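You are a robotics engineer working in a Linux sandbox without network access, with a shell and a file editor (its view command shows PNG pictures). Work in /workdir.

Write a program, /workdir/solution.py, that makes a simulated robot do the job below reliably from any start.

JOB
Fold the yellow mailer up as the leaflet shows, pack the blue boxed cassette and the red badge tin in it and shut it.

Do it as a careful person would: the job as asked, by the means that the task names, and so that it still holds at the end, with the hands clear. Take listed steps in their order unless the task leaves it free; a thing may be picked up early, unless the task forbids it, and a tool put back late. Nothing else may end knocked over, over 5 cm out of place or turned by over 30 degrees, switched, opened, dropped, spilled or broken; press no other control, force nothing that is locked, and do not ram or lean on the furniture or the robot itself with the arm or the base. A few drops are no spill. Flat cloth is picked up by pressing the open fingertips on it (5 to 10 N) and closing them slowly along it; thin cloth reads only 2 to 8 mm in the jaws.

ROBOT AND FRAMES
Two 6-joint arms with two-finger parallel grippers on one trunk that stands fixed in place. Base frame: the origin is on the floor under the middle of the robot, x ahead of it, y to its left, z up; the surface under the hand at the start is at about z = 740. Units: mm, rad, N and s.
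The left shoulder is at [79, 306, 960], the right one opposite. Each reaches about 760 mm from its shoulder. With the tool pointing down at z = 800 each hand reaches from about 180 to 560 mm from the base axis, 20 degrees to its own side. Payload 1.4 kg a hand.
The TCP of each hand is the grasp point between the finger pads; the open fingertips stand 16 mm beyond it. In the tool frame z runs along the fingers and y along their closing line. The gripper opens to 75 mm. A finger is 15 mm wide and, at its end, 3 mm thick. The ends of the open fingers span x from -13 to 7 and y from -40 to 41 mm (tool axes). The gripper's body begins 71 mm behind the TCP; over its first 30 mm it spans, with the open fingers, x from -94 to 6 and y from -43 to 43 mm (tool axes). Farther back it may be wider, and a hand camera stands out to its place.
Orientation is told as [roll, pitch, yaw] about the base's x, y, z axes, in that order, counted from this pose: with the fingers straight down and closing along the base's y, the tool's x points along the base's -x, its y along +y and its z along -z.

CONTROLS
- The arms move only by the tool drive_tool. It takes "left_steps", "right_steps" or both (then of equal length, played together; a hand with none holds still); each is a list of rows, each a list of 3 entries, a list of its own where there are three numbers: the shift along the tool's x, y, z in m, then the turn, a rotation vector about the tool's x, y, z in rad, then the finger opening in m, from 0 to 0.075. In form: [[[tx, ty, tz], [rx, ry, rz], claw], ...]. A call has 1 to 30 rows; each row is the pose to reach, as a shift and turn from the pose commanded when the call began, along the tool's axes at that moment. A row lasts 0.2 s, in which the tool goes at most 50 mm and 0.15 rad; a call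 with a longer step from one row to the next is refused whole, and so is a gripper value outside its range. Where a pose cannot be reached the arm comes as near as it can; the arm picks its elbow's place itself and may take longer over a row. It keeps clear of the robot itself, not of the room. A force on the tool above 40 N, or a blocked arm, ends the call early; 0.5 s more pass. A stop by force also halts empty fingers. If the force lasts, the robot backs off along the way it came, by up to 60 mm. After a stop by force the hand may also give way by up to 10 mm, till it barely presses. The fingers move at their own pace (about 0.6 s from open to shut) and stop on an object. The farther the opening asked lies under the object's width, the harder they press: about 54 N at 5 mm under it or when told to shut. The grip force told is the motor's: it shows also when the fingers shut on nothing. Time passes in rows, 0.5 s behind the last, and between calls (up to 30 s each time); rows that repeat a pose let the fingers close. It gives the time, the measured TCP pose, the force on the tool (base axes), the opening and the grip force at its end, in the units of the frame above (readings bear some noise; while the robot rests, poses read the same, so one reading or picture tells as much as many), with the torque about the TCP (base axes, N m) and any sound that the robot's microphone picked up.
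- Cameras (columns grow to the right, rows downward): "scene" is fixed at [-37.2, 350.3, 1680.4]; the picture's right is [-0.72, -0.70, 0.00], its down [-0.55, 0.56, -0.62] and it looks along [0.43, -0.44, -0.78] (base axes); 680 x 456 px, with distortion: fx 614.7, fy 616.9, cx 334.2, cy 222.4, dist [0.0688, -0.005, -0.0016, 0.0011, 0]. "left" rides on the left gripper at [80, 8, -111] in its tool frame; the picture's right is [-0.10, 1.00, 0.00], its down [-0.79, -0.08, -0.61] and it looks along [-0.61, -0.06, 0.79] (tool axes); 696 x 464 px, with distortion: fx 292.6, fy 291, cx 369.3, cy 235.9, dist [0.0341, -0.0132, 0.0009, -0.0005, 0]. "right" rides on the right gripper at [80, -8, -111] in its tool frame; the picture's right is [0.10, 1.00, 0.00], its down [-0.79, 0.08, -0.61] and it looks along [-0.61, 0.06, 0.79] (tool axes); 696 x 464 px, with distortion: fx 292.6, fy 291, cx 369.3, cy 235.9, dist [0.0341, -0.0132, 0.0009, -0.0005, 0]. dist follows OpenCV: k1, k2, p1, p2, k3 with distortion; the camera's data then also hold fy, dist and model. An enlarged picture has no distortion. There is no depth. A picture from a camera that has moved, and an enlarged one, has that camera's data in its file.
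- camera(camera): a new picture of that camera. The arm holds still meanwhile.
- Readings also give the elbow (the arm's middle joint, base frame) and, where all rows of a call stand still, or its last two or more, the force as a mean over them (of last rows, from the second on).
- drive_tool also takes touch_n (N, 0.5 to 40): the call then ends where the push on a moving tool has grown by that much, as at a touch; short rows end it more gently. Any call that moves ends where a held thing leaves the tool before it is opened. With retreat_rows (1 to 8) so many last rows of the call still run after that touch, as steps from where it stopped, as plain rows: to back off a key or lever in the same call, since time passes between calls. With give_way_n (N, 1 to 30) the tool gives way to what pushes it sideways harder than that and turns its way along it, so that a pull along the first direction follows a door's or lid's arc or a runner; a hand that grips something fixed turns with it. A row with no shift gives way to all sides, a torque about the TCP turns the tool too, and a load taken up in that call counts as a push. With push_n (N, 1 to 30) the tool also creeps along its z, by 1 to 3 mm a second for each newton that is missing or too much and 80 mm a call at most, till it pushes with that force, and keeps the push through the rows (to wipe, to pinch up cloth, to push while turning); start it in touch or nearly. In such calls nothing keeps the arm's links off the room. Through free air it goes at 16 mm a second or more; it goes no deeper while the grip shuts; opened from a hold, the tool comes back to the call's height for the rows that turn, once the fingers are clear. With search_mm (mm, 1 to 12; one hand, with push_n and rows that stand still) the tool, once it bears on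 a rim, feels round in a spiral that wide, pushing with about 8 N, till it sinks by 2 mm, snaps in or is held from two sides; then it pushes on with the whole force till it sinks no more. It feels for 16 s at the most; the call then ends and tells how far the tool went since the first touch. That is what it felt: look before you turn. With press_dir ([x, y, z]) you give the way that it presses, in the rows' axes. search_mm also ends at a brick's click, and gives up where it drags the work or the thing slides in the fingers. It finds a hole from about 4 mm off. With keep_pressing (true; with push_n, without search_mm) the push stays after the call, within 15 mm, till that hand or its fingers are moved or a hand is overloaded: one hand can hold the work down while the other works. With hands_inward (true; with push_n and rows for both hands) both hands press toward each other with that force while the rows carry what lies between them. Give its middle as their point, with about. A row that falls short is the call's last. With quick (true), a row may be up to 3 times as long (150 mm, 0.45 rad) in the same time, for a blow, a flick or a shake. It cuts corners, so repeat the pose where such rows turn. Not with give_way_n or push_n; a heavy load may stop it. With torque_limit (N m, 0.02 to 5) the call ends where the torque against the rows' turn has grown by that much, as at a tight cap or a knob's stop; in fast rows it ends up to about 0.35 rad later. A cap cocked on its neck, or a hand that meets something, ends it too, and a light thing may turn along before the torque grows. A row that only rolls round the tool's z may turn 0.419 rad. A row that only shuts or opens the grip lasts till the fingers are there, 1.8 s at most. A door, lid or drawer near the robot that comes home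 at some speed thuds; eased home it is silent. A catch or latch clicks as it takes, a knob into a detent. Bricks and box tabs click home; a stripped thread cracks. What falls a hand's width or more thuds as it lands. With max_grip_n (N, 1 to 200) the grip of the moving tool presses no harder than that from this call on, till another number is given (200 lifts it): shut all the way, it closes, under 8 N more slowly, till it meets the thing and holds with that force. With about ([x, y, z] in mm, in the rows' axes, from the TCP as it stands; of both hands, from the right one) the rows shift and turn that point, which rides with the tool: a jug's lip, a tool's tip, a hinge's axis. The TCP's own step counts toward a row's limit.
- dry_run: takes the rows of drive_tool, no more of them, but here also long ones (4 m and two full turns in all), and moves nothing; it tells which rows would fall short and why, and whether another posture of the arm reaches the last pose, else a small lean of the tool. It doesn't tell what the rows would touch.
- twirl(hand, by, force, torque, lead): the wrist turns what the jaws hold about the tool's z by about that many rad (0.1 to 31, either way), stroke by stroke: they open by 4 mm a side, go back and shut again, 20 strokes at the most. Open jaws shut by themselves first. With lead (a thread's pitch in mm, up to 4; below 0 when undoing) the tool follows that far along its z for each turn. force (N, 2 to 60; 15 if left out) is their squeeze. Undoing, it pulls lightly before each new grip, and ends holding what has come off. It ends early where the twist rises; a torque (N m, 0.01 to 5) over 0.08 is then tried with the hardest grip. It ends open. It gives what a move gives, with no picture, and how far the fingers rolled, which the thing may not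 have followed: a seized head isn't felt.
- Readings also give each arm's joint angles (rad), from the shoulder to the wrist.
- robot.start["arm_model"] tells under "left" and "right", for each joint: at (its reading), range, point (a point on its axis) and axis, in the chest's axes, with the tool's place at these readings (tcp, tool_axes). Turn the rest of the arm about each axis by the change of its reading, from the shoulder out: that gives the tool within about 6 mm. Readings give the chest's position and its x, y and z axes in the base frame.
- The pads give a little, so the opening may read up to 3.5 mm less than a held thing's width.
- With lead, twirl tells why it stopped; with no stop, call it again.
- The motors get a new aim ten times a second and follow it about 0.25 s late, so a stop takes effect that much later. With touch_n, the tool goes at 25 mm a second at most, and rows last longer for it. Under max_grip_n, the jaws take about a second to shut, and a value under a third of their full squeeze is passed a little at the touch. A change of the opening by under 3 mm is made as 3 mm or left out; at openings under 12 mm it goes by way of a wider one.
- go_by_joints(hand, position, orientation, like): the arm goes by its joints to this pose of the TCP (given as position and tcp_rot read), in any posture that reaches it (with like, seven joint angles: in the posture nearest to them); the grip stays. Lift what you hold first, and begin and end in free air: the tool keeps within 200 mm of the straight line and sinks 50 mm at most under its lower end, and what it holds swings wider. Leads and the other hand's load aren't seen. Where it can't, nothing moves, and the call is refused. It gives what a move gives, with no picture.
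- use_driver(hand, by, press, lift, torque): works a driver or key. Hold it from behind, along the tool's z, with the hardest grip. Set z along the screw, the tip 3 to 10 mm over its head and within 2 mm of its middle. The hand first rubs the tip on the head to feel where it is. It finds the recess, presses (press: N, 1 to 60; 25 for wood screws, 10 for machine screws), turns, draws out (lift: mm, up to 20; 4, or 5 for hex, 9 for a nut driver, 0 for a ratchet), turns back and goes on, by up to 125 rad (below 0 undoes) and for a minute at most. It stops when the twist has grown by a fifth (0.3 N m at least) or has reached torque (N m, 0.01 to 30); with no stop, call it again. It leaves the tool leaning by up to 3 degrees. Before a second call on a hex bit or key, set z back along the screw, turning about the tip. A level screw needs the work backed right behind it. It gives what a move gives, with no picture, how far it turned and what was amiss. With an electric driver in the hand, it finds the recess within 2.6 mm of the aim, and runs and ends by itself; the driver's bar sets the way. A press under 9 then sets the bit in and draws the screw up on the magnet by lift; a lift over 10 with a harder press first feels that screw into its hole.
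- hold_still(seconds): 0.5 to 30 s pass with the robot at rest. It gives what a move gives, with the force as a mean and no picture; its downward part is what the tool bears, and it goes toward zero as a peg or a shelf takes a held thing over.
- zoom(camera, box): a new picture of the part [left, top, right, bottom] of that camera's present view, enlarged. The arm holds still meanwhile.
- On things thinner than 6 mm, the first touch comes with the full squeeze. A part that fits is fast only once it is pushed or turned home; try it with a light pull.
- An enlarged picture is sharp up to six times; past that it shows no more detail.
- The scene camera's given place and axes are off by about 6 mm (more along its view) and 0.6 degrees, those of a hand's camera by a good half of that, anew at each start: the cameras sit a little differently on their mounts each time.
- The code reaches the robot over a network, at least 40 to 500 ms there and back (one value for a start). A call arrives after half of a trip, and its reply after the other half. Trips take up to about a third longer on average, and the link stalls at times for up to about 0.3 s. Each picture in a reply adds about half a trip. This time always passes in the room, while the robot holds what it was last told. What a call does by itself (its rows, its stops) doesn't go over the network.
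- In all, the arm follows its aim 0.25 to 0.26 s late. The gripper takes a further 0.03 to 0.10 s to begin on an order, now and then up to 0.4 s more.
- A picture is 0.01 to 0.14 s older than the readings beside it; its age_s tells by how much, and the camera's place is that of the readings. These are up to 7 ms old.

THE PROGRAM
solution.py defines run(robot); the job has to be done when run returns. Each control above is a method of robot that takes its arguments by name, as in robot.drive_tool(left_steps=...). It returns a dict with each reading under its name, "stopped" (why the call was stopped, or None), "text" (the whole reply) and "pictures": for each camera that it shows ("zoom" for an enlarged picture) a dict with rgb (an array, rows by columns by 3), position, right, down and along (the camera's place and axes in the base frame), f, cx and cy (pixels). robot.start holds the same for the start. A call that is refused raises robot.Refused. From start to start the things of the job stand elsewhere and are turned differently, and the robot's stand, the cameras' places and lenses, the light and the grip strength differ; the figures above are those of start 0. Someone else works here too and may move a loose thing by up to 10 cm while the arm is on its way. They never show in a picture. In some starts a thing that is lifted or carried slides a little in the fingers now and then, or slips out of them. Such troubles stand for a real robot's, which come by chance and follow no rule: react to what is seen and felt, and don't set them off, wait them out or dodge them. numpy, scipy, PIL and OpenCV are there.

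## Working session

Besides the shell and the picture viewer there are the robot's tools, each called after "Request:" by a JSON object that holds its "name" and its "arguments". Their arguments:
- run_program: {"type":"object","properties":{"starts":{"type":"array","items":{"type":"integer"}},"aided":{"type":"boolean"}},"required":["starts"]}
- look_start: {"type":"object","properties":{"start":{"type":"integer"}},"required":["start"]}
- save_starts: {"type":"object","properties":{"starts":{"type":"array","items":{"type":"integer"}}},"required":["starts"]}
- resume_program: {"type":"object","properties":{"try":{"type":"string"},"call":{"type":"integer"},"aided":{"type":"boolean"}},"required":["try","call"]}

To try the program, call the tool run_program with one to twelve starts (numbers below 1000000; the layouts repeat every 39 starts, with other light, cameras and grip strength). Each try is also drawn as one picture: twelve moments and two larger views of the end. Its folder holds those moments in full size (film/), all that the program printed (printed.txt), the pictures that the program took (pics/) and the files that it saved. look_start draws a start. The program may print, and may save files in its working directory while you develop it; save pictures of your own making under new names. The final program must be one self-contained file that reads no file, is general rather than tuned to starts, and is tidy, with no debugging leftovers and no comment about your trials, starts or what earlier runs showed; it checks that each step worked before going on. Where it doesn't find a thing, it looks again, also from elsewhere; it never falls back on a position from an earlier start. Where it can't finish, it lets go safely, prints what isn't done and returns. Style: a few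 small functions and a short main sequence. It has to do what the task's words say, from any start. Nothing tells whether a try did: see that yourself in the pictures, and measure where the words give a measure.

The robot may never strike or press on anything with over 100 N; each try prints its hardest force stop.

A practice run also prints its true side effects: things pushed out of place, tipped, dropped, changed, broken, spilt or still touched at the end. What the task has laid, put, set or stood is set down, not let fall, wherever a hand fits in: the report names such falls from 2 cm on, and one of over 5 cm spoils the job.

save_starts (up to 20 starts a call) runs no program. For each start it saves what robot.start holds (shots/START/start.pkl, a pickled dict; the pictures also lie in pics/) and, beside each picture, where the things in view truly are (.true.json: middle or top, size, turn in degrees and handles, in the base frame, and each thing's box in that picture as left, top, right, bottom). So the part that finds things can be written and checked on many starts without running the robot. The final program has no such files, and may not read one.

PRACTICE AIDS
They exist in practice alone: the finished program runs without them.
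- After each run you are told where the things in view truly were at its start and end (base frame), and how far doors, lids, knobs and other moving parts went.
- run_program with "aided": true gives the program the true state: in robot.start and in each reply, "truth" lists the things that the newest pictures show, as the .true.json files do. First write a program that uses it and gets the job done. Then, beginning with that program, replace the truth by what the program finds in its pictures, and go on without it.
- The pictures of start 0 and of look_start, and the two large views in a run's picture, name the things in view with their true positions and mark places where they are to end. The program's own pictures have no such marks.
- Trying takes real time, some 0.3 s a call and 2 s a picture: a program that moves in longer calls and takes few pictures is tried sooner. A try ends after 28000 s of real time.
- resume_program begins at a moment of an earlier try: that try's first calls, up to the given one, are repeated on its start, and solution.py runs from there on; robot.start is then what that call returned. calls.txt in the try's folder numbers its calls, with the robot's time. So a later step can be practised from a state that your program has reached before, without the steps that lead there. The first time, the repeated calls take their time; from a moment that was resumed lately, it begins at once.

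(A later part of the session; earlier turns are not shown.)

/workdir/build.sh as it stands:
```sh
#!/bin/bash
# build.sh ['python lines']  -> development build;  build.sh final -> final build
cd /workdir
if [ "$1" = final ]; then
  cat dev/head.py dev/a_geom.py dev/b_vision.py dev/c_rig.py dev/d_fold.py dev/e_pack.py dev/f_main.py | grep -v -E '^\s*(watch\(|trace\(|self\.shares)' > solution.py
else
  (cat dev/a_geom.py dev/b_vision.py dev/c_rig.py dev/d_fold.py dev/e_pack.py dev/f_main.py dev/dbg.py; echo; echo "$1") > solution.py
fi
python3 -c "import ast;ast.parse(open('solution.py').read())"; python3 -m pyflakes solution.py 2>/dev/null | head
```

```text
truly, at the end (base frame, mm): yellow mailer right wall top middle [387.0, -81.0, 803.0], turned to 87.6 degrees (shut 90.0, open 0.0); yellow mailer left wall top middle [390.0, 80.0, 803.0], turned to 87.5 degrees (shut 90.0, open 0.0); yellow mailer left outer wall middle [390.0, 83.0, 772.0], turned to 89.6 degrees (shut 90.0, open 0.0); yellow mailer right outer wall middle [387.0, -84.0, 772.0], turned to 89.6 degrees (shut 90.0, open 0.0); yellow mailer left inner wall middle [390.0, 76.0, 773.0], turned to 91.9 degrees (shut 90.0, open 0.0); yellow mailer right inner wall middle [387.0, -77.0, 773.0], turned to 92.3 degrees (shut 90.0, open 0.0); yellow mailer left lid wing middle [391.0, 69.0, 778.0], turned to 95.9 degrees (shut 90.0, open 0.0); yellow mailer right lid wing middle [388.0, -70.0, 778.0], turned to 96.1 degrees (shut 90.0, open 0.0); yellow mailer lid middle [389.0, 0.0, 800.0], turned to 91.3 degrees (shut 90.0, open 0.0); yellow mailer front wall middle [334.0, 1.0, 772.0], turned to 89.2 degrees (shut 90.0, open 0.0); yellow mailer tuck flap middle [337.0, 1.0, 771.0], turned to 88.3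 degrees (shut 90.0, open 0.0); yellow mailer back wall middle [442.0, -1.0, 772.0], turned to 91.2 degrees (shut 90.0, open 0.0); cassette stand middle [414.0, 371.0, 750.0], turned -92.0 degrees
truly, parts that move: yellow mailer right front ear turns from 90 (shut) to 0 (open) degrees: -0 at the start, -27.5 to 157.5 on the way, 89.5 at the end; yellow mailer right wall top turns from 90 (shut) to 0 (open) degrees: 0 at the start, -0.2 to 98.8 on the way, 87.6 at the end; yellow mailer right outer wall turns from 90 (shut) to 0 (open) degrees: -0 at the start, -0.1 to 90.7 on the way, 89.6 at the end; yellow mailer right inner wall turns from 90 (shut) to 0 (open) degrees: 0 at the start, -0.1 to 107.2 on the way, 92.3 at the end; yellow mailer front wall turns from 90 (shut) to 0 (open) degrees: 0 at the start, 0 to 146.3 on the way, 89.2 at the end; yellow mailer right back ear turns from 90 (shut) to 0 (open) degrees: 0 at the start, -50.4 to 158 on the way, 89.5 at the end; yellow mailer back wall turns from 90 (shut) to 0 (open) degrees: -0 at the start, -0 to 152.5 on the way, 91.2 at the end; yellow mailer right lid wing turns from 90 (shut) to 0 (open) degrees: 0 at the start, -0.1 to 161.8 on the way, 96.1 at the end
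DONE 1334.7

start 82: the program ran to its end; ended at 1392 s after 734 calls; force stops 1, the hardest at 40 N; side effects: none; picture: runs/072_start82/film.png
truly, at the start (base frame, mm): yellow mailer middle [367.0, -10.0, 741.0], turned -101.0 degrees; blue boxed cassette middle [406.0, 311.0, 783.0], turned -90.0 degrees; yellow mailer inside top [371.0, -10.0, 743.0], turned -101.0 degrees; red badge tin middle [371.0, -336.0, 749.0], turned 162.0 degrees; yellow mailer right wall top middle [339.0, -155.0, 741.0], turned to 0.0 degrees (shut 90.0, open 0.0); yellow mailer right outer wall middle [346.0, -122.0, 741.0], turned to -0.0 degrees (shut 90.0, open 0.0); yellow mailer left inner wall middle [401.0, 168.0, 741.0], turned to 0.0 degrees (shut 90.0, open 0.0); yellow mailer left wall top middle [394.0, 136.0, 741.0], turned to 0.0 degrees (shut 90.0, open 0.0); yellow mailer right inner wall middle [333.0, -188.0, 741.0], turned to 0.0 degrees (shut 90.0, open 0.0); yellow mailer right front ear middle [266.0, -96.0, 741.0], turned to -0.0 degrees (shut 90.0, open 0.0); yellow mailer left outer wall middle [388.0, 102.0, 741.0], turned to -0.0 degrees (shut 90.0, open 0.0); yellow mailer left front ear middle [304.0, 108.0, 741.0], turned to -0.0 degrees (shut 90.0, open 0.0); yellow mailer right back ear middle [429.0, -127.0, 741.0], turned to 0.0 degrees (shut 90.0, open 0.0); cassette stand middle [406.0, 311.0, 750.0], turned -90.0 degrees; yellow mailer front wall middle [284.0, 6.0, 741.0], turned to 0.0 degrees (shut 90.0, open 0.0); yellow mailer left back ear middle [468.0, 77.0, 741.0], turned to 0.0 degrees (shut 90.0, open 0.0)
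truly, at the end (base frame, mm): yellow mailer right wall top middle [382.0, -66.0, 803.0], turned to 86.4 degrees (shut 90.0, open 0.0); yellow mailer left wall top middle [385.0, 94.0, 803.0], turned to 87.4 degrees (shut 90.0, open 0.0); yellow mailer right outer wall middle [382.0, -70.0, 772.0], turned to 89.6 degrees (shut 90.0, open 0.0); yellow mailer left outer wall middle [385.0, 97.0, 772.0], turned to 89.6 degrees (shut 90.0, open 0.0); yellow mailer right inner wall middle [382.0, -63.0, 773.0], turned to 93.3 degrees (shut 90.0, open 0.0); yellow mailer right lid wing middle [383.0, -55.0, 778.0], turned to 97.7 degrees (shut 90.0, open 0.0); yellow mailer left inner wall middle [385.0, 90.0, 773.0], turned to 92.1 degrees (shut 90.0, open 0.0); yellow mailer left lid wing middle [386.0, 83.0, 778.0], turned to 97.0 degrees (shut 90.0, open 0.0); cassette stand middle [410.0, 311.0, 750.0], turned -91.0 degrees; yellow mailer lid middle [384.0, 14.0, 800.0], turned to 91.4 degrees (shut 90.0, open 0.0); yellow mailer front wall middle [329.0, 15.0, 772.0], turned to 89.3 degrees (shut 90.0, open 0.0); yellow mailer tuck flap middle [332.0, 15.0, 771.0], turned to 88.2 degrees (shut 90.0, open 0.0); yellow mailer back wall middle [437.0, 13.0, 772.0], turned to 91.2 degrees (shut 90.0, open 0.0)
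truly, parts that move: yellow mailer right wall top turns from 90 (shut) to 0 (open) degrees: 0 at the start, -1.3 to 98.2 on the way, 86.4 at the end; yellow mailer right outer wall turns from 90 (shut) to 0 (open) degrees: -0 at the start, -0.1 to 90.7 on the way, 89.6 at the end; yellow mailer left inner wall turns from 90 (shut) to 0 (open) degrees: 0 at the start, -0.1 to 106.6 on the way, 92.1 at the end; yellow mailer left wall top turns from 90 (shut) to 0 (open) degrees: 0 at the start, -0.3 to 98.8 on the way, 87.4 at the end; yellow mailer right inner wall turns from 90 (shut) to 0 (open) degrees: 0 at the start, -0.1 to 107.6 on the way, 93.3 at the end; yellow mailer right front ear turns from 90 (shut) to 0 (open) degrees: -0 at the start, -18.1 to 159.6 on the way, 89.5 at the end; yellow mailer left outer wall turns from 90 (shut) to 0 (open) degrees: -0 at the start, -0.1 to 90.6 on the way, 89.6 at the end; yellow mailer left front ear turns from 90 (shut) to 0 (open) degrees: -0 at the start, -18.1 to 156.8 on the way, 89.5 at the end
DONE 1390.7

start 83: the program ran to its end; ended at 1359 s after 755 calls; force stops 0; side effects: none; picture: runs/072_start83/film.png
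truly, at the start (base frame, mm): yellow mailer middle [405.0, -147.0, 741.0], turned -15.0 degrees; blue boxed cassette middle [447.0, 256.0, 783.0], turned -90.0 degrees; yellow mailer inside top [406.0, -143.0, 743.0], turned -15.0 degrees; red badge tin middle [368.0, -365.0, 749.0], turned 144.0 degrees; yellow mailer left front ear middle [283.0, -200.0, 741.0], turned to -0.0 degrees (shut 90.0, open 0.0); yellow mailer front wall middle [382.0, -228.0, 741.0], turned to 0.0 degrees (shut 90.0, open 0.0); yellow mailer left outer wall middle [295.0, -117.0, 741.0], turned to -0.0 degrees (shut 90.0, open 0.0); yellow mailer left wall top middle [262.0, -108.0, 741.0], turned to -0.0 degrees (shut 90.0, open 0.0); yellow mailer left inner wall middle [230.0, -100.0, 741.0], turned to -0.0 degrees (shut 90.0, open 0.0); cassette stand middle [447.0, 256.0, 750.0], turned -90.0 degrees; yellow mailer right front ear middle [483.0, -255.0, 741.0], turned to -0.0 degrees (shut 90.0, open 0.0); yellow mailer left back ear middle [326.0, -40.0, 741.0], turned to 0.0 degrees (shut 90.0, open 0.0); yellow mailer back wall middle [427.0, -66.0, 741.0], turned to -0.0 degrees (shut 90.0, open 0.0); yellow mailer right outer wall middle [515.0, -177.0, 741.0], turned to -0.0 degrees (shut 90.0, open 0.0); yellow mailer right wall top middle [547.0, -186.0, 741.0], turned to 0.0 degrees (shut 90.0, open 0.0); yellow mailer right back ear middle [526.0, -94.0, 741.0], turned to 0.0 degrees (shut 90.0, open 0.0)
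truly, at the end (base frame, mm): yellow mailer right wall top middle [386.0, -90.0, 803.0], turned to 89.0 degrees (shut 90.0, open 0.0); yellow mailer left wall top middle [387.0, 71.0, 802.0], turned to 92.1 degrees (shut 90.0, open 0.0); yellow mailer left outer wall middle [387.0, 74.0, 772.0], turned to 89.6 degrees (shut 90.0, open 0.0); yellow mailer right outer wall middle [386.0, -93.0, 772.0], turned to 89.5 degrees (shut 90.0, open 0.0); yellow mailer right inner wall middle [386.0, -86.0, 773.0], turned to 90.4 degrees (shut 90.0, open 0.0); yellow mailer right lid wing middle [387.0, -80.0, 778.0], turned to 94.9 degrees (shut 90.0, open 0.0); yellow mailer left lid wing middle [388.0, 61.0, 778.0], turned to 94.7 degrees (shut 90.0, open 0.0); yellow mailer left inner wall middle [387.0, 67.0, 772.0], turned to 87.2 degrees (shut 90.0, open 0.0); cassette stand middle [452.0, 255.0, 750.0], turned -90.0 degrees; yellow mailer lid middle [387.0, -10.0, 800.0], turned to 91.4 degrees (shut 90.0, open 0.0); yellow mailer front wall middle [332.0, -9.0, 772.0], turned to 89.3 degrees (shut 90.0, open 0.0); yellow mailer tuck flap middle [335.0, -9.0, 771.0], turned to 88.2 degrees (shut 90.0, open 0.0); yellow mailer back wall middle [440.0, -10.0, 772.0], turned to 91.1 degrees (shut 90.0, open 0.0)
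truly, parts that move: yellow mailer left front ear turns from 90 (shut) to 0 (open) degrees: -0 at the start, -27.7 to 153.4 on the way, 89.5 at the end; yellow mailer front wall turns from 90 (shut) to 0 (open) degrees: 0 at the start, 0 to 146.3 on the way, 89.3 at the end; yellow mailer left outer wall turns from 90 (shut) to 0 (open) degrees: -0 at the start, -0.1 to 90.6 on the way, 89.6 at the end; yellow mailer left wall top turns from 90 (shut) to 0 (open) degrees: -0 at the start, -1.6 to 98.9 on the way, 92.1 at the end; yellow mailer left inner wall turns from 90 (shut) to 0 (open) degrees: -0 at the start, -0 to 105.6 on the way, 87.2 at the end; yellow mailer right front ear turns from 90 (shut) to 0 (open) degrees: -0 at the start, -27.7 to 160.1 on the way, 89.5 at the end; yellow mailer left back ear turns from 90 (shut) to 0 (open) degrees: 0 at the start, -51 to 156.6 on the way, 89.5 at the end; yellow mailer back wall turns from 90 (shut) to 0 (open) degrees: -0 at the start, -0 to 152.7 on the way, 91.1 at the end
DONE 1358.8

start 84: the program ran to its end; ended at 1283 s after 660 calls; force stops 0; side effects: none; picture: runs/072_start84/film.png
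truly, at the start (base frame, mm): yellow mailer middle [462.0, -41.0, 741.0], turned -73.0 degrees; blue boxed cassette middle [520.0, 282.0, 783.0], turned -92.0 degrees; yellow mailer inside top [466.0, -40.0, 743.0], turned -73.0 degrees; red badge tin middle [484.0, -416.0, 749.0], turned -170.0 degrees; yellow mailer right front ear middle [413.0, -165.0, 741.0], turned to -0.0 degrees (shut 90.0, open 0.0); yellow mailer front wall middle [382.0, -66.0, 741.0], turned to 0.0 degrees (shut 90.0, open 0.0); yellow mailer left front ear middle [352.0, 34.0, 741.0], turned to -0.0 degrees (shut 90.0, open 0.0); yellow mailer left inner wall middle [410.0, 132.0, 741.0], turned to 0.0 degrees (shut 90.0, open 0.0); yellow mailer left wall top middle [419.0, 100.0, 741.0], turned to 0.0 degrees (shut 90.0, open 0.0); yellow mailer right outer wall middle [495.0, -150.0, 741.0], turned to -0.0 degrees (shut 90.0, open 0.0); yellow mailer left outer wall middle [429.0, 68.0, 741.0], turned to -0.0 degrees (shut 90.0, open 0.0); yellow mailer right wall top middle [505.0, -183.0, 741.0], turned to 0.0 degrees (shut 90.0, open 0.0); yellow mailer right inner wall middle [515.0, -215.0, 741.0], turned to 0.0 degrees (shut 90.0, open 0.0); yellow mailer left back ear middle [512.0, 82.0, 741.0], turned to 0.0 degrees (shut 90.0, open 0.0); yellow mailer right back ear middle [572.0, -116.0, 741.0], turned to 0.0 degrees (shut 90.0, open 0.0); yellow mailer back wall middle [543.0, -17.0, 741.0], turned to -0.0 degrees (shut 90.0, open 0.0)
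truly, at the end (base frame, mm): yellow mailer right wall top middle [381.0, -82.0, 803.0], turned to 89.3 degrees (shut 90.0, open 0.0); yellow mailer left wall top middle [372.0, 78.0, 803.0], turned to 87.7 degrees (shut 90.0, open 0.0); yellow mailer right outer wall middle [381.0, -85.0, 772.0], turned to 89.5 degrees (shut 90.0, open 0.0); yellow mailer left outer wall middle [371.0, 82.0, 772.0], turned to 89.6 degrees (shut 90.0, open 0.0); yellow mailer right inner wall middle [381.0, -78.0, 773.0], turned to 90.0 degrees (shut 90.0, open 0.0); yellow mailer right lid wing middle [381.0, -71.0, 778.0], turned to 97.8 degrees (shut 90.0, open 0.0); yellow mailer left inner wall middle [372.0, 75.0, 773.0], turned to 92.5 degrees (shut 90.0, open 0.0); yellow mailer left lid wing middle [373.0, 68.0, 778.0], turned to 96.8 degrees (shut 90.0, open 0.0); yellow mailer lid middle [377.0, -2.0, 800.0], turned to 91.5 degrees (shut 90.0, open 0.0); yellow mailer front wall middle [322.0, -5.0, 772.0], turned to 89.3 degrees (shut 90.0, open 0.0); yellow mailer tuck flap middle [325.0, -5.0, 771.0], turned to 88.1 degrees (shut 90.0, open 0.0); yellow mailer back wall middle [430.0, 1.0, 772.0], turned to 91.1 degrees (shut 90.0, open 0.0); cassette stand middle [522.0, 282.0, 750.0], turned -92.0 degrees
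truly, parts that move: yellow mailer right front ear turns from 90 (shut) to 0 (open) degrees: -0 at the start, -27.5 to 160.1 on the way, 89.5 at the end; yellow mailer front wall turns from 90 (shut) to 0 (open) degrees: 0 at the start, 0 to 146.3 on the way, 89.3 at the end; yellow mailer left front ear turns from 90 (shut) to 0 (open) degrees: -0 at the start, -27.5 to 163.6 on the way, 89.6 at the end; yellow mailer left inner wall turns from 90 (shut) to 0 (open) degrees: 0 at the start, 0 to 108.7 on the way, 92.5 at the end; yellow mailer left wall top turns from 90 (shut) to 0 (open) degrees: 0 at the start, -0.5 to 99.1 on the way, 87.7 at the end; yellow mailer right outer wall turns from 90 (shut) to 0 (open) degrees: -0 at the start, -0.4 to 90.7 on the way, 89.5 at the end; yellow mailer left outer wall turns from 90 (shut) to 0 (open) degrees: -0 at the start, -0.1 to 90.8 on the way, 89.6 at the end; yellow mailer right wall top turns from 90 (shut) to 0 (open) degrees: 0 at the start, -2 to 99 on the way, 89.3 at the end
DONE 1282.5

start 86: the program ran to its end; ended at 1133 s after 631 calls; force stops 0; side effects: none; picture: runs/072_start86/film.png
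truly, at the start (base frame, mm): yellow mailer middle [365.0, -71.0, 741.0], turned -120.0 degrees; blue boxed cassette middle [392.0, 234.0, 783.0], turned -87.0 degrees; yellow mailer inside top [368.0, -73.0, 743.0], turned -120.0 degrees; red badge tin middle [362.0, -399.0, 749.0], turned -165.0 degrees; yellow mailer right wall top middle [290.0, -199.0, 741.0], turned to 0.0 degrees (shut 90.0, open 0.0); yellow mailer right outer wall middle [307.0, -170.0, 741.0], turned to -0.0 degrees (shut 90.0, open 0.0); yellow mailer right back ear middle [384.0, -203.0, 741.0], turned to 0.0 degrees (shut 90.0, open 0.0); yellow mailer right inner wall middle [273.0, -228.0, 741.0], turned to 0.0 degrees (shut 90.0, open 0.0); yellow mailer left front ear middle [346.0, 60.0, 741.0], turned to -0.0 degrees (shut 90.0, open 0.0); yellow mailer front wall middle [292.0, -29.0, 741.0], turned to 0.0 degrees (shut 90.0, open 0.0); yellow mailer right front ear middle [240.0, -119.0, 741.0], turned to -0.0 degrees (shut 90.0, open 0.0); yellow mailer right lid wing middle [461.0, -238.0, 741.0], turned to 0.0 degrees (shut 90.0, open 0.0); yellow mailer back wall middle [438.0, -114.0, 741.0], turned to -0.0 degrees (shut 90.0, open 0.0); yellow mailer left outer wall middle [422.0, 27.0, 741.0], turned to -0.0 degrees (shut 90.0, open 0.0); yellow mailer left wall top middle [440.0, 56.0, 741.0], turned to 0.0 degrees (shut 90.0, open 0.0); yellow mailer left inner wall middle [456.0, 85.0, 741.0], turned to 0.0 degrees (shut 90.0, open 0.0)
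truly, at the end (base frame, mm): yellow mailer left wall top middle [385.0, 73.0, 803.0], turned to 87.5 degrees (shut 90.0, open 0.0); yellow mailer right wall top middle [381.0, -87.0, 803.0], turned to 87.1 degrees (shut 90.0, open 0.0); yellow mailer left outer wall middle [385.0, 76.0, 772.0], turned to 89.6 degrees (shut 90.0, open 0.0); cassette stand middle [395.0, 234.0, 750.0], turned -87.0 degrees; yellow mailer right outer wall middle [381.0, -91.0, 772.0], turned to 89.6 degrees (shut 90.0, open 0.0); yellow mailer left inner wall middle [385.0, 69.0, 773.0], turned to 91.8 degrees (shut 90.0, open 0.0); yellow mailer left lid wing middle [386.0, 62.0, 778.0], turned to 96.2 degrees (shut 90.0, open 0.0); yellow mailer right inner wall middle [381.0, -84.0, 773.0], turned to 92.6 degrees (shut 90.0, open 0.0); yellow mailer right lid wing middle [383.0, -77.0, 778.0], turned to 96.2 degrees (shut 90.0, open 0.0); yellow mailer lid middle [384.0, -7.0, 800.0], turned to 91.3 degrees (shut 90.0, open 0.0); yellow mailer front wall middle [329.0, -6.0, 772.0], turned to 89.2 degrees (shut 90.0, open 0.0); yellow mailer tuck flap middle [332.0, -6.0, 771.0], turned to 88.2 degrees (shut 90.0, open 0.0); yellow mailer back wall middle [437.0, -8.0, 772.0], turned to 91.2 degrees (shut 90.0, open 0.0)
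truly, parts that move: yellow mailer right wall top turns from 90 (shut) to 0 (open) degrees: 0 at the start, -1.1 to 98.4 on the way, 87.1 at the end; yellow mailer right outer wall turns from 90 (shut) to 0 (open) degrees: -0 at the start, -0.1 to 90.8 on the way, 89.6 at the end; yellow mailer right back ear turns from 90 (shut) to 0 (open) degrees: 0 at the start, -54.3 to 152.9 on the way, 89.5 at the end; yellow mailer right inner wall turns from 90 (shut) to 0 (open) degrees: 0 at the start, 0 to 108.6 on the way, 92.6 at the end; yellow mailer left front ear turns from 90 (shut) to 0 (open) degrees: -0 at the start, -22.7 to 162.4 on the way, 89.6 at the end; yellow mailer front wall turns from 90 (shut) to 0 (open) degrees: 0 at the start, 0 to 144.5 on the way, 89.2 at the end; yellow mailer right front ear turns from 90 (shut) to 0 (open) degrees: -0 at the start, -22.7 to 161.1 on the way, 89.5 at the end; yellow mailer right lid wing turns from 90 (shut) to 0 (open) degrees: 0 at the start, -0.1 to 162.8 on the way, 96.2 at the end
DONE 1132.7

start 88: the program ran to its end; ended at 1223 s after 719 calls; force stops 0; side effects: none; picture: runs/072_start88/film.png
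truly, at the start (base frame, mm): yellow mailer middle [455.0, -43.0, 741.0], turned -44.0 degrees; blue boxed cassette middle [530.0, 365.0, 783.0], turned -88.0 degrees; yellow mailer inside top [458.0, -40.0, 743.0], turned -44.0 degrees; red badge tin middle [460.0, -258.0, 749.0], turned 168.0 degrees; yellow mailer front wall middle [396.0, -103.0, 741.0], turned to 0.0 degrees (shut 90.0, open 0.0); yellow mailer right front ear middle [471.0, -175.0, 741.0], turned to -0.0 degrees (shut 90.0, open 0.0); yellow mailer left front ear middle [323.0, -30.0, 741.0], turned to -0.0 degrees (shut 90.0, open 0.0); yellow mailer left inner wall middle [326.0, 84.0, 741.0], turned to 0.0 degrees (shut 90.0, open 0.0); yellow mailer right outer wall middle [536.0, -123.0, 741.0], turned to -0.0 degrees (shut 90.0, open 0.0); yellow mailer left wall top middle [349.0, 61.0, 741.0], turned to 0.0 degrees (shut 90.0, open 0.0); yellow mailer right wall top middle [561.0, -146.0, 741.0], turned to 0.0 degrees (shut 90.0, open 0.0); yellow mailer left outer wall middle [374.0, 37.0, 741.0], turned to -0.0 degrees (shut 90.0, open 0.0); yellow mailer left back ear middle [439.0, 89.0, 741.0], turned to 0.0 degrees (shut 90.0, open 0.0); yellow mailer right inner wall middle [584.0, -170.0, 741.0], turned to 0.0 degrees (shut 90.0, open 0.0); yellow mailer back wall middle [514.0, 18.0, 741.0], turned to -0.0 degrees (shut 90.0, open 0.0); yellow mailer right back ear middle [587.0, -56.0, 741.0], turned to 0.0 degrees (shut 90.0, open 0.0)
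truly, at the end (base frame, mm): yellow mailer left wall top middle [388.0, 75.0, 803.0], turned to 87.0 degrees (shut 90.0, open 0.0); yellow mailer right wall top middle [378.0, -85.0, 803.0], turned to 83.3 degrees (shut 90.0, open 0.0); yellow mailer left outer wall middle [388.0, 79.0, 772.0], turned to 89.6 degrees (shut 90.0, open 0.0); yellow mailer right outer wall middle [378.0, -88.0, 772.0], turned to 89.6 degrees (shut 90.0, open 0.0); yellow mailer left inner wall middle [388.0, 71.0, 773.0], turned to 92.3 degrees (shut 90.0, open 0.0); yellow mailer left lid wing middle [388.0, 65.0, 778.0], turned to 96.0 degrees (shut 90.0, open 0.0); yellow mailer right inner wall middle [378.0, -81.0, 773.0], turned to 96.0 degrees (shut 90.0, open 0.0); yellow mailer right lid wing middle [380.0, -74.0, 778.0], turned to 96.1 degrees (shut 90.0, open 0.0); yellow mailer lid middle [383.0, -5.0, 800.0], turned to 91.3 degrees (shut 90.0, open 0.0); yellow mailer front wall middle [329.0, -2.0, 772.0], turned to 89.2 degrees (shut 90.0, open 0.0); yellow mailer tuck flap middle [332.0, -2.0, 771.0], turned to 88.3 degrees (shut 90.0, open 0.0); yellow mailer back wall middle [436.0, -8.0, 772.0], turned to 91.2 degrees (shut 90.0, open 0.0); cassette stand middle [536.0, 365.0, 750.0], turned -88.0 degrees
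truly, parts that move: yellow mailer front wall turns from 90 (shut) to 0 (open) degrees: 0 at the start, 0 to 145.1 on the way, 89.2 at the end; yellow mailer right front ear turns from 90 (shut) to 0 (open) degrees: -0 at the start, -24.4 to 166.2 on the way, 89.8 at the end; yellow mailer left front ear turns from 90 (shut) to 0 (open) degrees: -0 at the start, -24.4 to 153 on the way, 89.5 at the end; yellow mailer left inner wall turns from 90 (shut) to 0 (open) degrees: 0 at the start, 0 to 102 on the way, 92.3 at the end; yellow mailer right outer wall turns from 90 (shut) to 0 (open) degrees: -0 at the start, -0.2 to 90.7 on the way, 89.6 at the end; yellow mailer left wall top turns from 90 (shut) to 0 (open) degrees: 0 at the start, -0.5 to 99.2 on the way, 87 at the end; yellow mailer right wall top turns from 90 (shut) to 0 (open) degrees: 0 at the start, -1.3 to 98.8 on the way, 83.3 at the end; yellow mailer left outer wall turns from 90 (shut) to 0 (open) degrees: -0 at the start, -0.1 to 90.7 on the way, 89.6 at the end
DONE 1223.0

start 89: the program ran to its end; ended at 1211 s after 609 calls; force stops 0; side effects: none; picture: runs/072_start89/film.png
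truly, at the start (base frame, mm): yellow mailer middle [430.0, 15.0, 741.0], turned -125.0 degrees; blue boxed cassette middle [484.0, 333.0, 783.0], turned -92.0 degrees; yellow mailer inside top [434.0, 12.0, 743.0], turned -125.0 degrees; red badge tin middle [458.0, -343.0, 749.0], turned 165.0 degrees; yellow mailer right inner wall middle [326.0, -134.0, 741.0], turned to 0.0 degrees (shut 90.0, open 0.0); yellow mailer right wall top middle [345.0, -106.0, 741.0], turned to 0.0 degrees (shut 90.0, open 0.0); yellow mailer right outer wall middle [365.0, -79.0, 741.0], turned to -0.0 degrees (shut 90.0, open 0.0); yellow mailer left front ear middle [422.0, 147.0, 741.0], turned to -0.0 degrees (shut 90.0, open 0.0); yellow mailer right front ear middle [303.0, -22.0, 741.0], turned to -0.0 degrees (shut 90.0, open 0.0); yellow mailer front wall middle [362.0, 63.0, 741.0], turned to 0.0 degrees (shut 90.0, open 0.0); yellow mailer right back ear middle [439.0, -118.0, 741.0], turned to 0.0 degrees (shut 90.0, open 0.0); yellow mailer left outer wall middle [496.0, 108.0, 741.0], turned to -0.0 degrees (shut 90.0, open 0.0); yellow mailer left wall top middle [515.0, 136.0, 741.0], turned to 0.0 degrees (shut 90.0, open 0.0); yellow mailer left inner wall middle [535.0, 163.0, 741.0], turned to 0.0 degrees (shut 90.0, open 0.0); cassette stand middle [484.0, 333.0, 750.0], turned -92.0 degrees; yellow mailer back wall middle [500.0, -34.0, 741.0], turned to -0.0 degrees (shut 90.0, open 0.0)
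truly, at the end (base frame, mm): yellow mailer middle [366.0, -9.0, 741.0], turned -93.0 degrees; yellow mailer right wall top middle [361.0, -89.0, 803.0], turned to 87.5 degrees (shut 90.0, open 0.0); yellow mailer left wall top middle [371.0, 71.0, 803.0], turned to 82.7 degrees (shut 90.0, open 0.0); yellow mailer right outer wall middle [361.0, -92.0, 772.0], turned to 89.6 degrees (shut 90.0, open 0.0); yellow mailer right inner wall middle [362.0, -85.0, 773.0], turned to 91.8 degrees (shut 90.0, open 0.0); yellow mailer left outer wall middle [371.0, 74.0, 772.0], turned to 89.6 degrees (shut 90.0, open 0.0); yellow mailer right lid wing middle [363.0, -78.0, 778.0], turned to 97.8 degrees (shut 90.0, open 0.0); yellow mailer left inner wall middle [371.0, 67.0, 773.0], turned to 96.5 degrees (shut 90.0, open 0.0); yellow mailer left lid wing middle [371.0, 60.0, 778.0], turned to 97.5 degrees (shut 90.0, open 0.0); yellow mailer lid middle [367.0, -9.0, 800.0], turned to 91.4 degrees (shut 90.0, open 0.0); yellow mailer front wall middle [312.0, -6.0, 772.0], turned to 89.3 degrees (shut 90.0, open 0.0); yellow mailer tuck flap middle [315.0, -6.0, 771.0], turned to 88.1 degrees (shut 90.0, open 0.0); yellow mailer back wall middle [419.0, -12.0, 772.0], turned to 91.1 degrees (shut 90.0, open 0.0); cassette stand middle [487.0, 333.0, 750.0], turned -92.0 degrees
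truly, parts that move: yellow mailer right inner wall turns from 90 (shut) to 0 (open) degrees: 0 at the start, 0 to 104.1 on the way, 91.8 at the end; yellow mailer right wall top turns from 90 (shut) to 0 (open) degrees: 0 at the start, -0.6 to 98.1 on the way, 87.5 at the end; yellow mailer right outer wall turns from 90 (shut) to 0 (open) degrees: -0 at the start, -0.1 to 90.7 on the way, 89.6 at the end; yellow mailer left front ear turns from 90 (shut) to 0 (open) degrees: -0 at the start, -27.4 to 156.4 on the way, 89.5 at the end; yellow mailer right front ear turns from 90 (shut) to 0 (open) degrees: -0 at the start, -27.4 to 165.7 on the way, 89.5 at the end; yellow mailer front wall turns from 90 (shut) to 0 (open) degrees: 0 at the start, 0 to 146.1 on the way, 89.3 at the end; yellow mailer right back ear turns from 90 (shut) to 0 (open) degrees: 0 at the start, -52.7 to 150.8 on the way, 89.5 at the end; yellow mailer left outer wall turns from 90 (shut) to 0 (open) degrees: -0 at the start, -0.1 to 90.7 on the way, 89.6 at the end
DONE 1210.6
```

```bash
cd /workdir; mkdir -p bak/dev_072 && cp dev/*.py bak/dev_072/; for d in runs/072_*; do echo "== ${d#runs/} $(grep MODE $d/log.txt | tr '\n' ' ')"; grep -E "PROBLEM|FORCE|NOT FOUND|cupped" $d/log.txt | cut -c1-150; done
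```

```text
== 072_start52 MODE [0, 0] 
[633] cupped l tips [-38. -18.  71.   3. -18.  85.] lead [-1. -5. -3.] F [0. 0. 6.] gap 43.9 lid=68 tuck=130 topL=86
== 072_start80 MODE [-7, 0] 
[114] look r NOT FOUND [14, 20] 1s box [ 318. -107.  -84.] err [28. 19. -8.] innR 20/37!
[114] PROBLEM the mailer does not look as it should survey:808 < pinch_up:987 < lift_flaps:999 t=166.1
[692] cupped l tips [-39. -17.  70.   3. -18.  84.] lead [-1. -5. -3.] F [ 0. -2.  8.] gap 43.9 lid=69 tuck=129 topR=87 topL=84
== 072_start81 MODE [-7, 0] 
[686] cupped l tips [-39. -18.  71.   3. -18.  85.] lead [-1. -6. -5.] F [-2.  0.  9.] gap 43.8 lid=69 tuck=129
== 072_start82 MODE [0, -5] 
[97] look r NOT FOUND [11, 26] 1s box [ 319. -113.  -89.] err [ 25.   8. -10.] innR 20/34!
[97] PROBLEM the mailer does not look as it should survey:808 < pinch_up:987 < lift_flaps:999 t=142.6
   [238] row 6 (right hand): FORCE 40 N  | 
[713] cupped l tips [-43. -17.  69.   0. -17.  81.] lead [11.  6.  1.] F [-4. -4.  8.] gap 45.1 lid=77 tuck=116
== 072_start83 MODE [7, 0] 
[734] cupped l tips [-42. -18.  70.   1. -19.  82.] lead [8. 5. 1.] F [-0. -6.  5.] gap 44.0 lid=76 tuck=118 winR=95
== 072_start84 MODE [0, -5] 
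[79] look r NOT FOUND [16, 20] 0s box [ 386. -125.  -84.] err [ 31.  17. -11.] innR 20/35!
[79] PROBLEM the mailer does not look as it should survey:808 < pinch_up:987 < lift_flaps:999 t=120.8
[639] cupped l tips [-43. -18.  69.  -1. -19.  80.] lead [14.  1.  2.] F [-3. -3.  6.] gap 43.5 lid=78 tuck=115
== 072_start85 MODE [0, 0] 
   [198] row 5 (right hand): FORCE 40 N  | 
[626] cupped l tips [-39. -17.  72.   3. -18.  86.] lead [-5. -1. -6.] F [ 1. -2.  9.] gap 43.9 lid=66 tuck=134 topR=84 innR=96
== 072_start86 MODE [-7, 0] 
[609] cupped l tips [-39. -19.  70.   3. -19.  84.] lead [-1. -3. -2.] F [ 1. -0.  4.] gap 44.0 lid=70 tuck=127
== 072_start87 MODE [0, 0] 
[590] cupped l tips [-42. -20.  70.   1. -20.  81.] lead [11.  5.  1.] F [-1. -6.  4.] gap 44.0 lid=78 tuck=115
== 072_start88 MODE [0, 5] 
[106] look r NOT FOUND [22, 20] 0s box [ 378. -127.  -82.] err [21. 23. -6.] innR 20/41!
[106] PROBLEM the mailer does not look as it should survey:808 < pinch_up:987 < lift_flaps:999 t=136.9
[696] cupped l tips [-39. -17.  71.   3. -17.  85.] lead [-2. -5. -4.] F [-0. -2.  8.] gap 44.1 lid=71 tuck=130 topR=83 innR=96
== 072_start89 MODE [7, 0] 
[587] cupped l tips [-42. -21.  70.   1. -21.  81.] lead [11.  9.  0.] F [-1. -6.  6.] gap 43.8 lid=76 tuck=115 topL=83
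== 072_start90 MODE [0, 0] 
[625] cupped l tips [-43. -18.  70.  -0. -18.  81.] lead [14. -3.  2.] F [-1. -5.  5.] gap 43.7 lid=77 tuck=115
```

```bash
cd /workdir && ./build.sh final && sed -n 24,420p solution.py
```

```text
    return np.asarray(v, float) / np.linalg.norm(v)


def frame(rot=None, pos=(0, 0, 0)):
    t = np.eye(4)
    t[:3, :3] = np.eye(3) if rot is None else rot
    t[:3, 3] = pos
    return t


def shift(x=0, y=0, z=0):
    return frame(pos=(x, y, z))


def turn(axis, angle, about=(0, 0, 0)):
    rot = cv2.Rodrigues(np.asarray(axis, float) * np.radians(angle))[0]
    return frame(rot, about - rot @ about)


def twist(v):
    """The small move given by a shift (mm) and a rotation vector (degrees)."""
    return frame(cv2.Rodrigues(np.radians(v[3:]))[0], v[:3])


def inv(t):
    return frame(t[:3, :3].T, -t[:3, :3].T @ t[:3, 3])


def carry(t, points):
    return np.asarray(points, float) @ t[:3, :3].T + t[:3, 3]


def rotvec(t):
    return Rotation.from_matrix(t[:3, :3]).as_rotvec(degrees=True)


def apart(a, b):
    """Distance and angle between two frames."""
    return np.linalg.norm(a[:3, 3] - b[:3, 3]), np.linalg.norm(rotvec(inv(a) @ b))


def block(xs, ys, zs):
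    return np.array([(x, y, z) for x in xs for y in ys for z in zs], float)


def polar(radius, angle):
    return radius * np.array([np.cos(np.radians(angle)), np.sin(np.radians(angle))])


def between(a, b, part):
    d = inv(a) @ b
    return a @ twist(np.r_[d[:3, 3], rotvec(d)] * part)


# ---------------------------------------------------------------- the mailer's die cut

def mirrored(half):
    return half + [(-x, y) for x, y in half[::-1] if x]


def die_cut():
    """Panel name -> parent, point on its crease, the crease's axis, outline in the flat blank.

    The blank's x runs along the box to its right, y toward the lid. Outlines run anticlockwise.
    """
    notch = [(11, -115.5), (10, -111), (7.7, -107.6), (4.4, -105.3), (0, -104.4)][::-1]
    panels = {
        'base': (None, (0, 0), X, mirrored([(83.2, -54), (83.2, 54)])),
        'front': ('base', (0, -54), -X, mirrored(notch + [(80, -115.5), (80, -54)])),
        'back': ('base', (0, 54), X, mirrored([(80, 54), (80, 114.8)])),
        'lid': ('back', (0, 114.8), X, mirrored([(72, 114.8), (72, 219.5)])),
        'tuck': ('lid', (0, 219.5), X, mirrored([(68, 219.5), (68, 250), (66.5, 260.2), (62, 268),
                                                 (56.4, 272), (50, 274.5), (42, 275.2)]))}
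    ear = [(80, 58), (126.3, 58), (130, 62), (130, 97.8), (105, 112), (80, 113.3)]
    wing = [(72, 117.5), (81, 119), (88.6, 122), (98, 128.2), (109.2, 139.6), (121.5, 156.8),
            (124.6, 162.3), (124.5, 195), (72, 213.4)]
    sides = {'front ear': ('front', 80, [(x, -y) for x, y in ear[::-1]]),
             'back ear': ('back', 80, ear),
             'wing': ('lid', 72, wing),
             'outer': ('base', 83.2, [(83.2, -55.6), (144.4, -55.6), (144.4, 55.6), (83.2, 55.6)]),
             'top': ('outer', 144.4, [(144.4, -52), (151, -52), (151, 52), (144.4, 52)]),
             'inner': ('top', 151, [(151, -51.8), (210.5, -48.6), (210.5, 48.6), (151, 51.8)])}
    for s in (1, -1):
        for name, (parent, x, outline) in sides.items():
            panels[name, s] = ((parent, s) if parent in sides else parent, (s * x, 0), -s * Y,
                               [(s * u, v) for u, v in outline[::s]])
    return {name: (parent, np.array([*point, 0.0]), axis, np.array(outline, float))
            for name, (parent, point, axis, outline) in panels.items()}


PANELS = die_cut()
NAMES = list(PANELS)


def branch(name):
    """The numbers of a panel and of all that hang on it."""
    return [NAMES.index(name)] + [k for child in NAMES if PANELS[child][0] == name for k in branch(child)]


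BRANCHES = {name: branch(name) for name in NAMES}
OUTLINES = {name: np.pad(panel[3], ((0, 0), (0, 1))) for name, panel in PANELS.items()}
SLOTS = [np.array([(x - 2.7, y - 11.6), (x - 2.7, y + 11.6), (x + 2.7, y + 11.6), (x + 2.7, y - 11.6)])
         for x in (-77, 77) for y in (-28.5, 28.5)]


def panel_map():
    """Which panel lies where in the flat blank: 2 cells a millimetre, -1 for none."""
    cells = np.full((1200, 1200), -1, np.int16)
    for k, (*_, outline) in enumerate(PANELS.values()):
        cv2.fillPoly(cells, [np.round(outline * 2 + 600).astype(np.int32)], k)
    return cells


PANEL_MAP = panel_map()


def panel_at(points):
    cell = np.clip(np.nan_to_num(points[..., :2]) * 2 + 600.5, 0, 1199).astype(int)
    return PANEL_MAP[cell[..., 1], cell[..., 0]]


CARD_POINTS = np.array([(x, y, 0.0) for x in range(-203, 210, 14) for y in range(-108, 275, 14)])
CARD_POINTS = CARD_POINTS[panel_at(CARD_POINTS) >= 0]
CARD_OWNER = panel_at(CARD_POINTS)


def edge_samples():
    """Points along the panels' edges, their outward normals, their panels, and the panels beyond."""
    found = []
    outlines = [(k, p[3]) for k, p in enumerate(PANELS.values())] + [(0, slot) for slot in SLOTS]
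    for k, outline in outlines:
        for a, b in zip(outline, np.roll(outline, -1, 0)):
            count = int(np.linalg.norm(b - a) / 5 + 0.3)
            normal = unit([b[1] - a[1], a[0] - b[0], 0])
            found += [(np.r_[a + (b - a) * (i + 0.5) / count, 0], normal, k) for i in range(count)]
    points, normals, owner = map(np.array, zip(*found))
    beyond = panel_at(points + normals)
    return points, normals, owner, np.where(beyond == owner, -1, beyond)


EDGE_POINTS, EDGE_NORMALS, EDGE_OWNER, EDGE_BEYOND = edge_samples()


def folded(base, angles):
    """Each panel's frame, which takes points of the flat blank to where they are now."""
    frames = {'base': base}
    for name, angle in zip(NAMES[1:], angles):
        parent, point, axis, _ = PANELS[name]
        frames[name] = frames[parent] @ turn(axis, angle, point)
    return frames


# ---------------------------------------------------------------- arms

TOOL_DOWN = np.diag([-1.0, 1.0, -1.0])
JOINTS = [0, 1, 3, 4, 5, 6]
TIP = 15.5


def read_pose(reply, hand):
    rot = Rotation.from_euler('xyz', reply[hand + '_tcp_rot']).as_matrix() @ TOOL_DOWN
    return frame(rot, reply[hand + '_position'])


def hand_hulls(gap):
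    """Convex pieces of a hand in its tool frame: two fingers, the body, the wrist, the camera."""
    finger = np.array([(7, 0, 16), (7, 3, 16), (-4, 0, 16), (-4, 3, 16), (7, 0, -71), (7, 25, -71),
                       (7, 25, -58), (-78, 0, -58), (-78, 25, -58), (-95, 0, -71), (-95, 25, -71)], float)
    return [(finger + (0, gap / 2, 0)) * (1, s, 1) for s in (1, -1)] + [
        block((-95, 7), (-45, 45), (-101, -61)), block((-76, -12), (-32, 32), (-260, -101)),
        block((62, 102), (-24, 24), (-135, -95)), block((-12, 70), (-12, 12), (-135, -112))]


class Chain:
    """One arm's kinematics; angles in degrees."""

    def __init__(self, model, chest):
        self.zero = np.degrees(model['at'])[JOINTS]
        self.limits = np.degrees(model['range'])[JOINTS].T
        self.points = np.array(model['point'])[JOINTS] + chest
        self.axes = np.array([unit(model['axis'][j]) for j in JOINTS])
        rot = Rotation.from_matrix(np.transpose(model['tool_axes'])).as_matrix()
        self.tool = frame(rot, np.add(model['tcp'], chest))

    def links(self, q):
        frames = [np.eye(4)]
        for axis, angle, point in zip(self.axes, q - self.zero, self.points):
            frames.append(frames[-1] @ turn(axis, angle, point))
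        return frames[1:]

    def pose(self, q):
        return self.links(q)[-1] @ self.tool

    def solve(self, goal, q):
        """Joint angles that reach a pose, sought from q on, and by how much they miss it."""
        for _ in range(40):
            links = self.links(q)
            now = links[-1] @ self.tool
            error = np.r_[(goal[:3, 3] - now[:3, 3]) / 4, rotvec(goal @ inv(now))]
            if abs(error).max() < 0.005:
                break
            axes = np.array([t[:3, :3] @ a for t, a in zip(links, self.axes)])
            arms = now[:3, 3] - np.array([carry(t, p) for t, p in zip(links, self.points)])
            jac = np.hstack([np.radians(np.cross(axes, arms)) / 4, axes]).T
            step = np.linalg.solve(jac.T @ jac + 1e-3 * np.eye(6), jac.T @ error)
            q = np.clip(q + step * min(1, 25 / abs(step).max()), *self.limits)
        return q, abs(error).max()


# ---------------------------------------------------------------- pictures

class View:
    """A picture, its lens, and where the robot says that it was taken."""

    def __init__(self, camera, picture, joints, gaps):
        self.camera, self.joints, self.gaps = camera, joints, gaps
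        self.told = frame(np.transpose([picture[k] for k in ('right', 'down', 'along')]), picture['position'])
        self.focal = np.array([picture['f'], picture.get('fy') or picture['f']])
        self.centre = np.array([picture['cx'], picture['cy']])
        self.dist = np.array(picture['dist'] if 'dist' in picture else np.zeros(5), float)
        self.rgb = cv2.GaussianBlur(picture['rgb'].astype(np.float32), (0, 0), 0.7)
        self.size = np.array(self.rgb.shape[1::-1])
        red, green, blue = np.moveaxis(self.rgb, 2, 0)
        self.coloured = {'tin': (red - green > 0.27 * (red + green + 30)) & (green - blue < 0.25 * (red - green)),
                         'cassette': blue - np.maximum(red, green) > 0.25 * (blue + 15)}
        self.glow = green - blue
        self.yellow = self.glow / (green + blue + 15)

    def project(self, pose, points):
        """Pixels of points; those behind or far beside the camera land outside the picture."""
        p = carry(inv(pose), points)
        x, y = np.moveaxis(np.clip(p[..., :2] / np.maximum(p[..., 2:], 1e-3), -2, 2), -1, 0)
        k1, k2, p1, p2, k3 = self.dist
        r2 = np.minimum(x * x + y * y, 3)
        gain = 1 + r2 * (k1 + r2 * (k2 + r2 * k3))
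        return self.centre + self.focal * np.stack([x * gain + 2 * p1 * x * y + p2 * (r2 + 2 * x * x),
                                                    y * gain + 2 * p2 * x * y + p1 * (r2 + 2 * y * y)], -1)

    def shows(self, pixels, margin=3):
        return ((pixels > margin) & (pixels < self.size - 1 - margin)).all(-1)


def sample(image, pixels):
    return map_coordinates(image, [pixels[..., 1], pixels[..., 0]], order=1, mode='nearest')


def hidden_by_card(frames, eye, points, owner):
    hidden = np.zeros(len(points), bool)
    for k, t in enumerate(frames.values()):
        start, ends = carry(inv(t), eye), carry(inv(t), points)
        with np.errstate(divide='ignore', invalid='ignore'):
            part = start[2] / (start[2] - ends[:, 2])
            hit = start + part[:, None] * (ends - start)
            ahead = (part > 0) & ((1 - part) * np.linalg.norm(ends - start, axis=1) > 2)
        hidden |= ahead & (panel_at(hit) == k) & (owner != k)
    return hidden


def visible_edges(frames, eye):
    """Samples on the edges that bound the card as seen from eye: flat points, normals, panels."""
    side = np.array([np.sign(carry(inv(t), eye)[2]) for t in frames.values()])
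    crease = EDGE_BEYOND >= 0
    keep = ~crease | (side[EDGE_OWNER] != side[EDGE_BEYOND])
    points = EDGE_POINTS + HALF_CARD * (side[EDGE_OWNER, None] * Z + 0.7 * crease[:, None] * EDGE_NORMALS)
    stack = np.array(list(frames.values()))[EDGE_OWNER]
    world = place(stack, points)
    facing = abs(np.sum(stack[:, :3, 2] * (world - eye), 1)) / np.linalg.norm(world - eye, axis=1)
    keep &= (facing > 0.12) & ~hidden_by_card(frames, eye, place(stack, points - 2 * EDGE_NORMALS), EDGE_OWNER)
    keep &= ~hidden_by_card(frames, eye, world, EDGE_OWNER)
    return points[keep], EDGE_NORMALS[keep], EDGE_OWNER[keep]


def place(stack, points):
    return np.einsum('nij,nj->ni', stack[:, :3, :3], points) + stack[:, :3, 3]


def edge_strength(view, pixels, normals, steps):
    """How much the card seems to end at each of so many steps along the normals (0 to about 1)."""
    line = pixels[:, None] + normals[:, None] * np.arange(steps[0] - 2, steps[-1] + 2.1, 0.5)[:, None]
    yellow, glow = sample(view.yellow, line), sample(view.glow, line)
    drop = (glow[:, 3:-5] - glow[:, 5:-3]) / (glow[:, :-8].clip(0) + 10)
    drop = np.maximum(drop, -0.6 * drop) + yellow[:, 3:-5] - yellow[:, 5:-3]
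    return drop * np.clip((yellow[:, :-8] - 0.3) / 0.15, 0, 1)


def find_edges(view, pixels, normals, reach):
    """Offsets along the normals to the card's edges within reach, and which of them were found."""
    steps = np.arange(-np.ceil(reach.max()), np.ceil(reach.max()) + 0.1, 0.5)
    strength = edge_strength(view, pixels, normals, steps)
    best = np.argmax(np.minimum(strength, 0.35 + 0.2 * strength) * np.clip(1 - 0.5 * (steps / reach[:, None]) ** 2, 0, 1), 1)
    best = np.clip(best, 1, len(steps) - 2)
    a, b, c = (strength[np.arange(len(best)), best + i] for i in (-1, 0, 1))
    offsets = steps[best] + 0.5 * np.clip(0.5 * (a - c) / np.minimum(a - 2 * b + c, -1e-6), -1, 1)
    return offsets, (b > 0.06) & (abs(offsets) < reach)


# ---------------------------------------------------------------- what is known of the scene

# The range and the step in which a crease's angle is sought.
SCANS = {'front': (-4, 105, 3), 'back': (-3, 105, 1.5), 'lid': (-50, 95, 2), 'tuck': (-30, 100, 4), 'wing': (-12, 120, 4),
         'front ear': (-36, 115, 4), 'back ear': (-36, 115, 4), 'outer': (0, 95, 3), 'top': (0, 100, 10), 'inner': (-40, 110, 4)}


class World:
    """Mean and covariance of the mailer's pose and folds, the joints' errors and the cameras' errors."""

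    BOX, FOLDS, SCENE = slice(0, 3), slice(3, 19), slice(43, 49)
    OFFSETS = {'left': slice(19, 25), 'right': slice(31, 37)}
    MOUNTS = {'left': slice(25, 31), 'right': slice(37, 43), 'scene': SCENE}
    JITTER = np.array([1.0, 1.0, 1.0, 0.3, 0.3, 0.3])
    WANDER = np.array([0.06, 0.05, 0.05, 0.12, 0.12, 0.12])

    def __init__(self, start):
        self.chains = {h: Chain(start['arm_model'][h], np.array(start['chest position'])) for h in self.OFFSETS}
        self.lens = {h: inv(read_pose(start, h)) @ View(h, start['pictures'][h], None, None).told for h in self.chains}
        arm = [0.8, 0.6, 0.6, 1.8, 1.8, 1.8, 3, 3, 3.5, 0.35, 0.35, 0.35]
        self.x, self.seen, self.unsure, self.locked = np.zeros(49), np.zeros(16), set(), set()
        self.cov = np.diag(np.r_[15, 15, 4, [0.2] * 16, arm, arm, 5, 5, 8, 0.6, 0.6, 0.6] ** 2)

    def box(self, x=None):
        x = self.x if x is None else x
        return shift(x[0], x[1], TABLE + HALF_CARD) @ turn(Z, x[2])

    def panels(self, x=None):
        return folded(self.box(x), (self.x if x is None else x)[self.FOLDS])

    def angle(self, name):
        return self.x[2 + NAMES.index(name)]

    def doubt(self, index, spread, value=None):
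        """Something may have changed by about spread, or is now near value."""
        self.cov[index, index] += np.square(spread)
        if value is not None:
            self.x[index] = value

    def expect(self, name, angle, spread):
        """A crease should now stand near an angle. With a wide spread, it is sought if it is not seen there."""
        if name not in self.locked:
            self.doubt(2 + NAMES.index(name), spread, angle)
            self.unsure |= {name} if spread >= 6 else set()

    def lock(self, *names):
        """These creases are now held square."""
        for name in names:
            index = 2 + NAMES.index(name)
            self.cov[index], self.cov[:, index] = 0, 0
            self.doubt(index, 1.2, 90)
            self.seen[index - 3] = 90
        self.locked |= set(names)
        self.unsure -= self.locked

    def drift(self):
        """Between two looks, bent creases creep and the arms' errors change."""
        for index, name in enumerate(NAMES[1:], 3):
            self.doubt(index, 0 if name in self.locked else 2 if abs(self.x[index]) > 4 else 0.3)
        for offsets in self.OFFSETS.values():
            self.doubt(np.r_[offsets], self.WANDER)

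    def tool(self, hand, joints, x=None):
        """Where a tool truly is at these readings."""
        return self.chains[hand].pose(joints + (self.x if x is None else x)[self.OFFSETS[hand]])

    def camera(self, view, x=None):
        x = self.x if x is None else x
        mount = twist(x[self.MOUNTS[view.camera]])
        if view.camera == 'scene':
            return view.told @ mount
        return self.tool(view.camera, view.joints[view.camera], x) @ self.lens[view.camera] @ mount

    def masked(self, view):
        """Marks where in a picture the hands and forearms are, and where there is neither they nor card."""
        mask = np.zeros(view.size[::-1], np.uint8)
        pose = self.camera(view)
        for hand, chain in self.chains.items():
            tool = self.tool(hand, view.joints[hand])
            pieces = [carry(tool, p) for p in hand_hulls(view.gaps[hand])[:4 if hand == view.camera else 6]]
            if hand != view.camera:
                joints = [carry(t, p) for t, p in zip(chain.links(view.joints[hand]), chain.points)]
                ball = 45 * np.r_[np.eye(3), -np.eye(3)]
                pieces += [np.r_[a + ball, b + ball] for a, b in zip(joints[1:4], joints[2:5])]
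            for piece in pieces:
                piece = np.concatenate([piece + part * (piece[:, None] - piece) for part in (0.25, 0.5)]).reshape(-1, 3)
                piece = piece[carry(inv(pose), piece)[:, 2] > 15]
                if len(piece):
                    cv2.fillConvexPoly(mask, cv2.convexHull(view.project(pose, piece).astype(np.int32)), 1)
        view.mask = cv2.dilate(mask, np.ones((9, 9), np.uint8))
        view.bare = cv2.erode(((view.yellow < 0.3) & (view.mask == 0)).astype(np.uint8), np.ones((5, 5), np.uint8))
        return view

    def covered(self, view, x):
        """Where in a picture card should be, and is."""
        cover = np.zeros(view.size[::-1], np.uint8)
        for name, t in self.panels(x).items():
            cv2.fillPoly(cover, [view.project(view.pose, carry(t, OUTLINES[name])).astype(np.int32)], 1)
        return cover * (view.yellow > 0.3)

    def edges(self, view, x):
```

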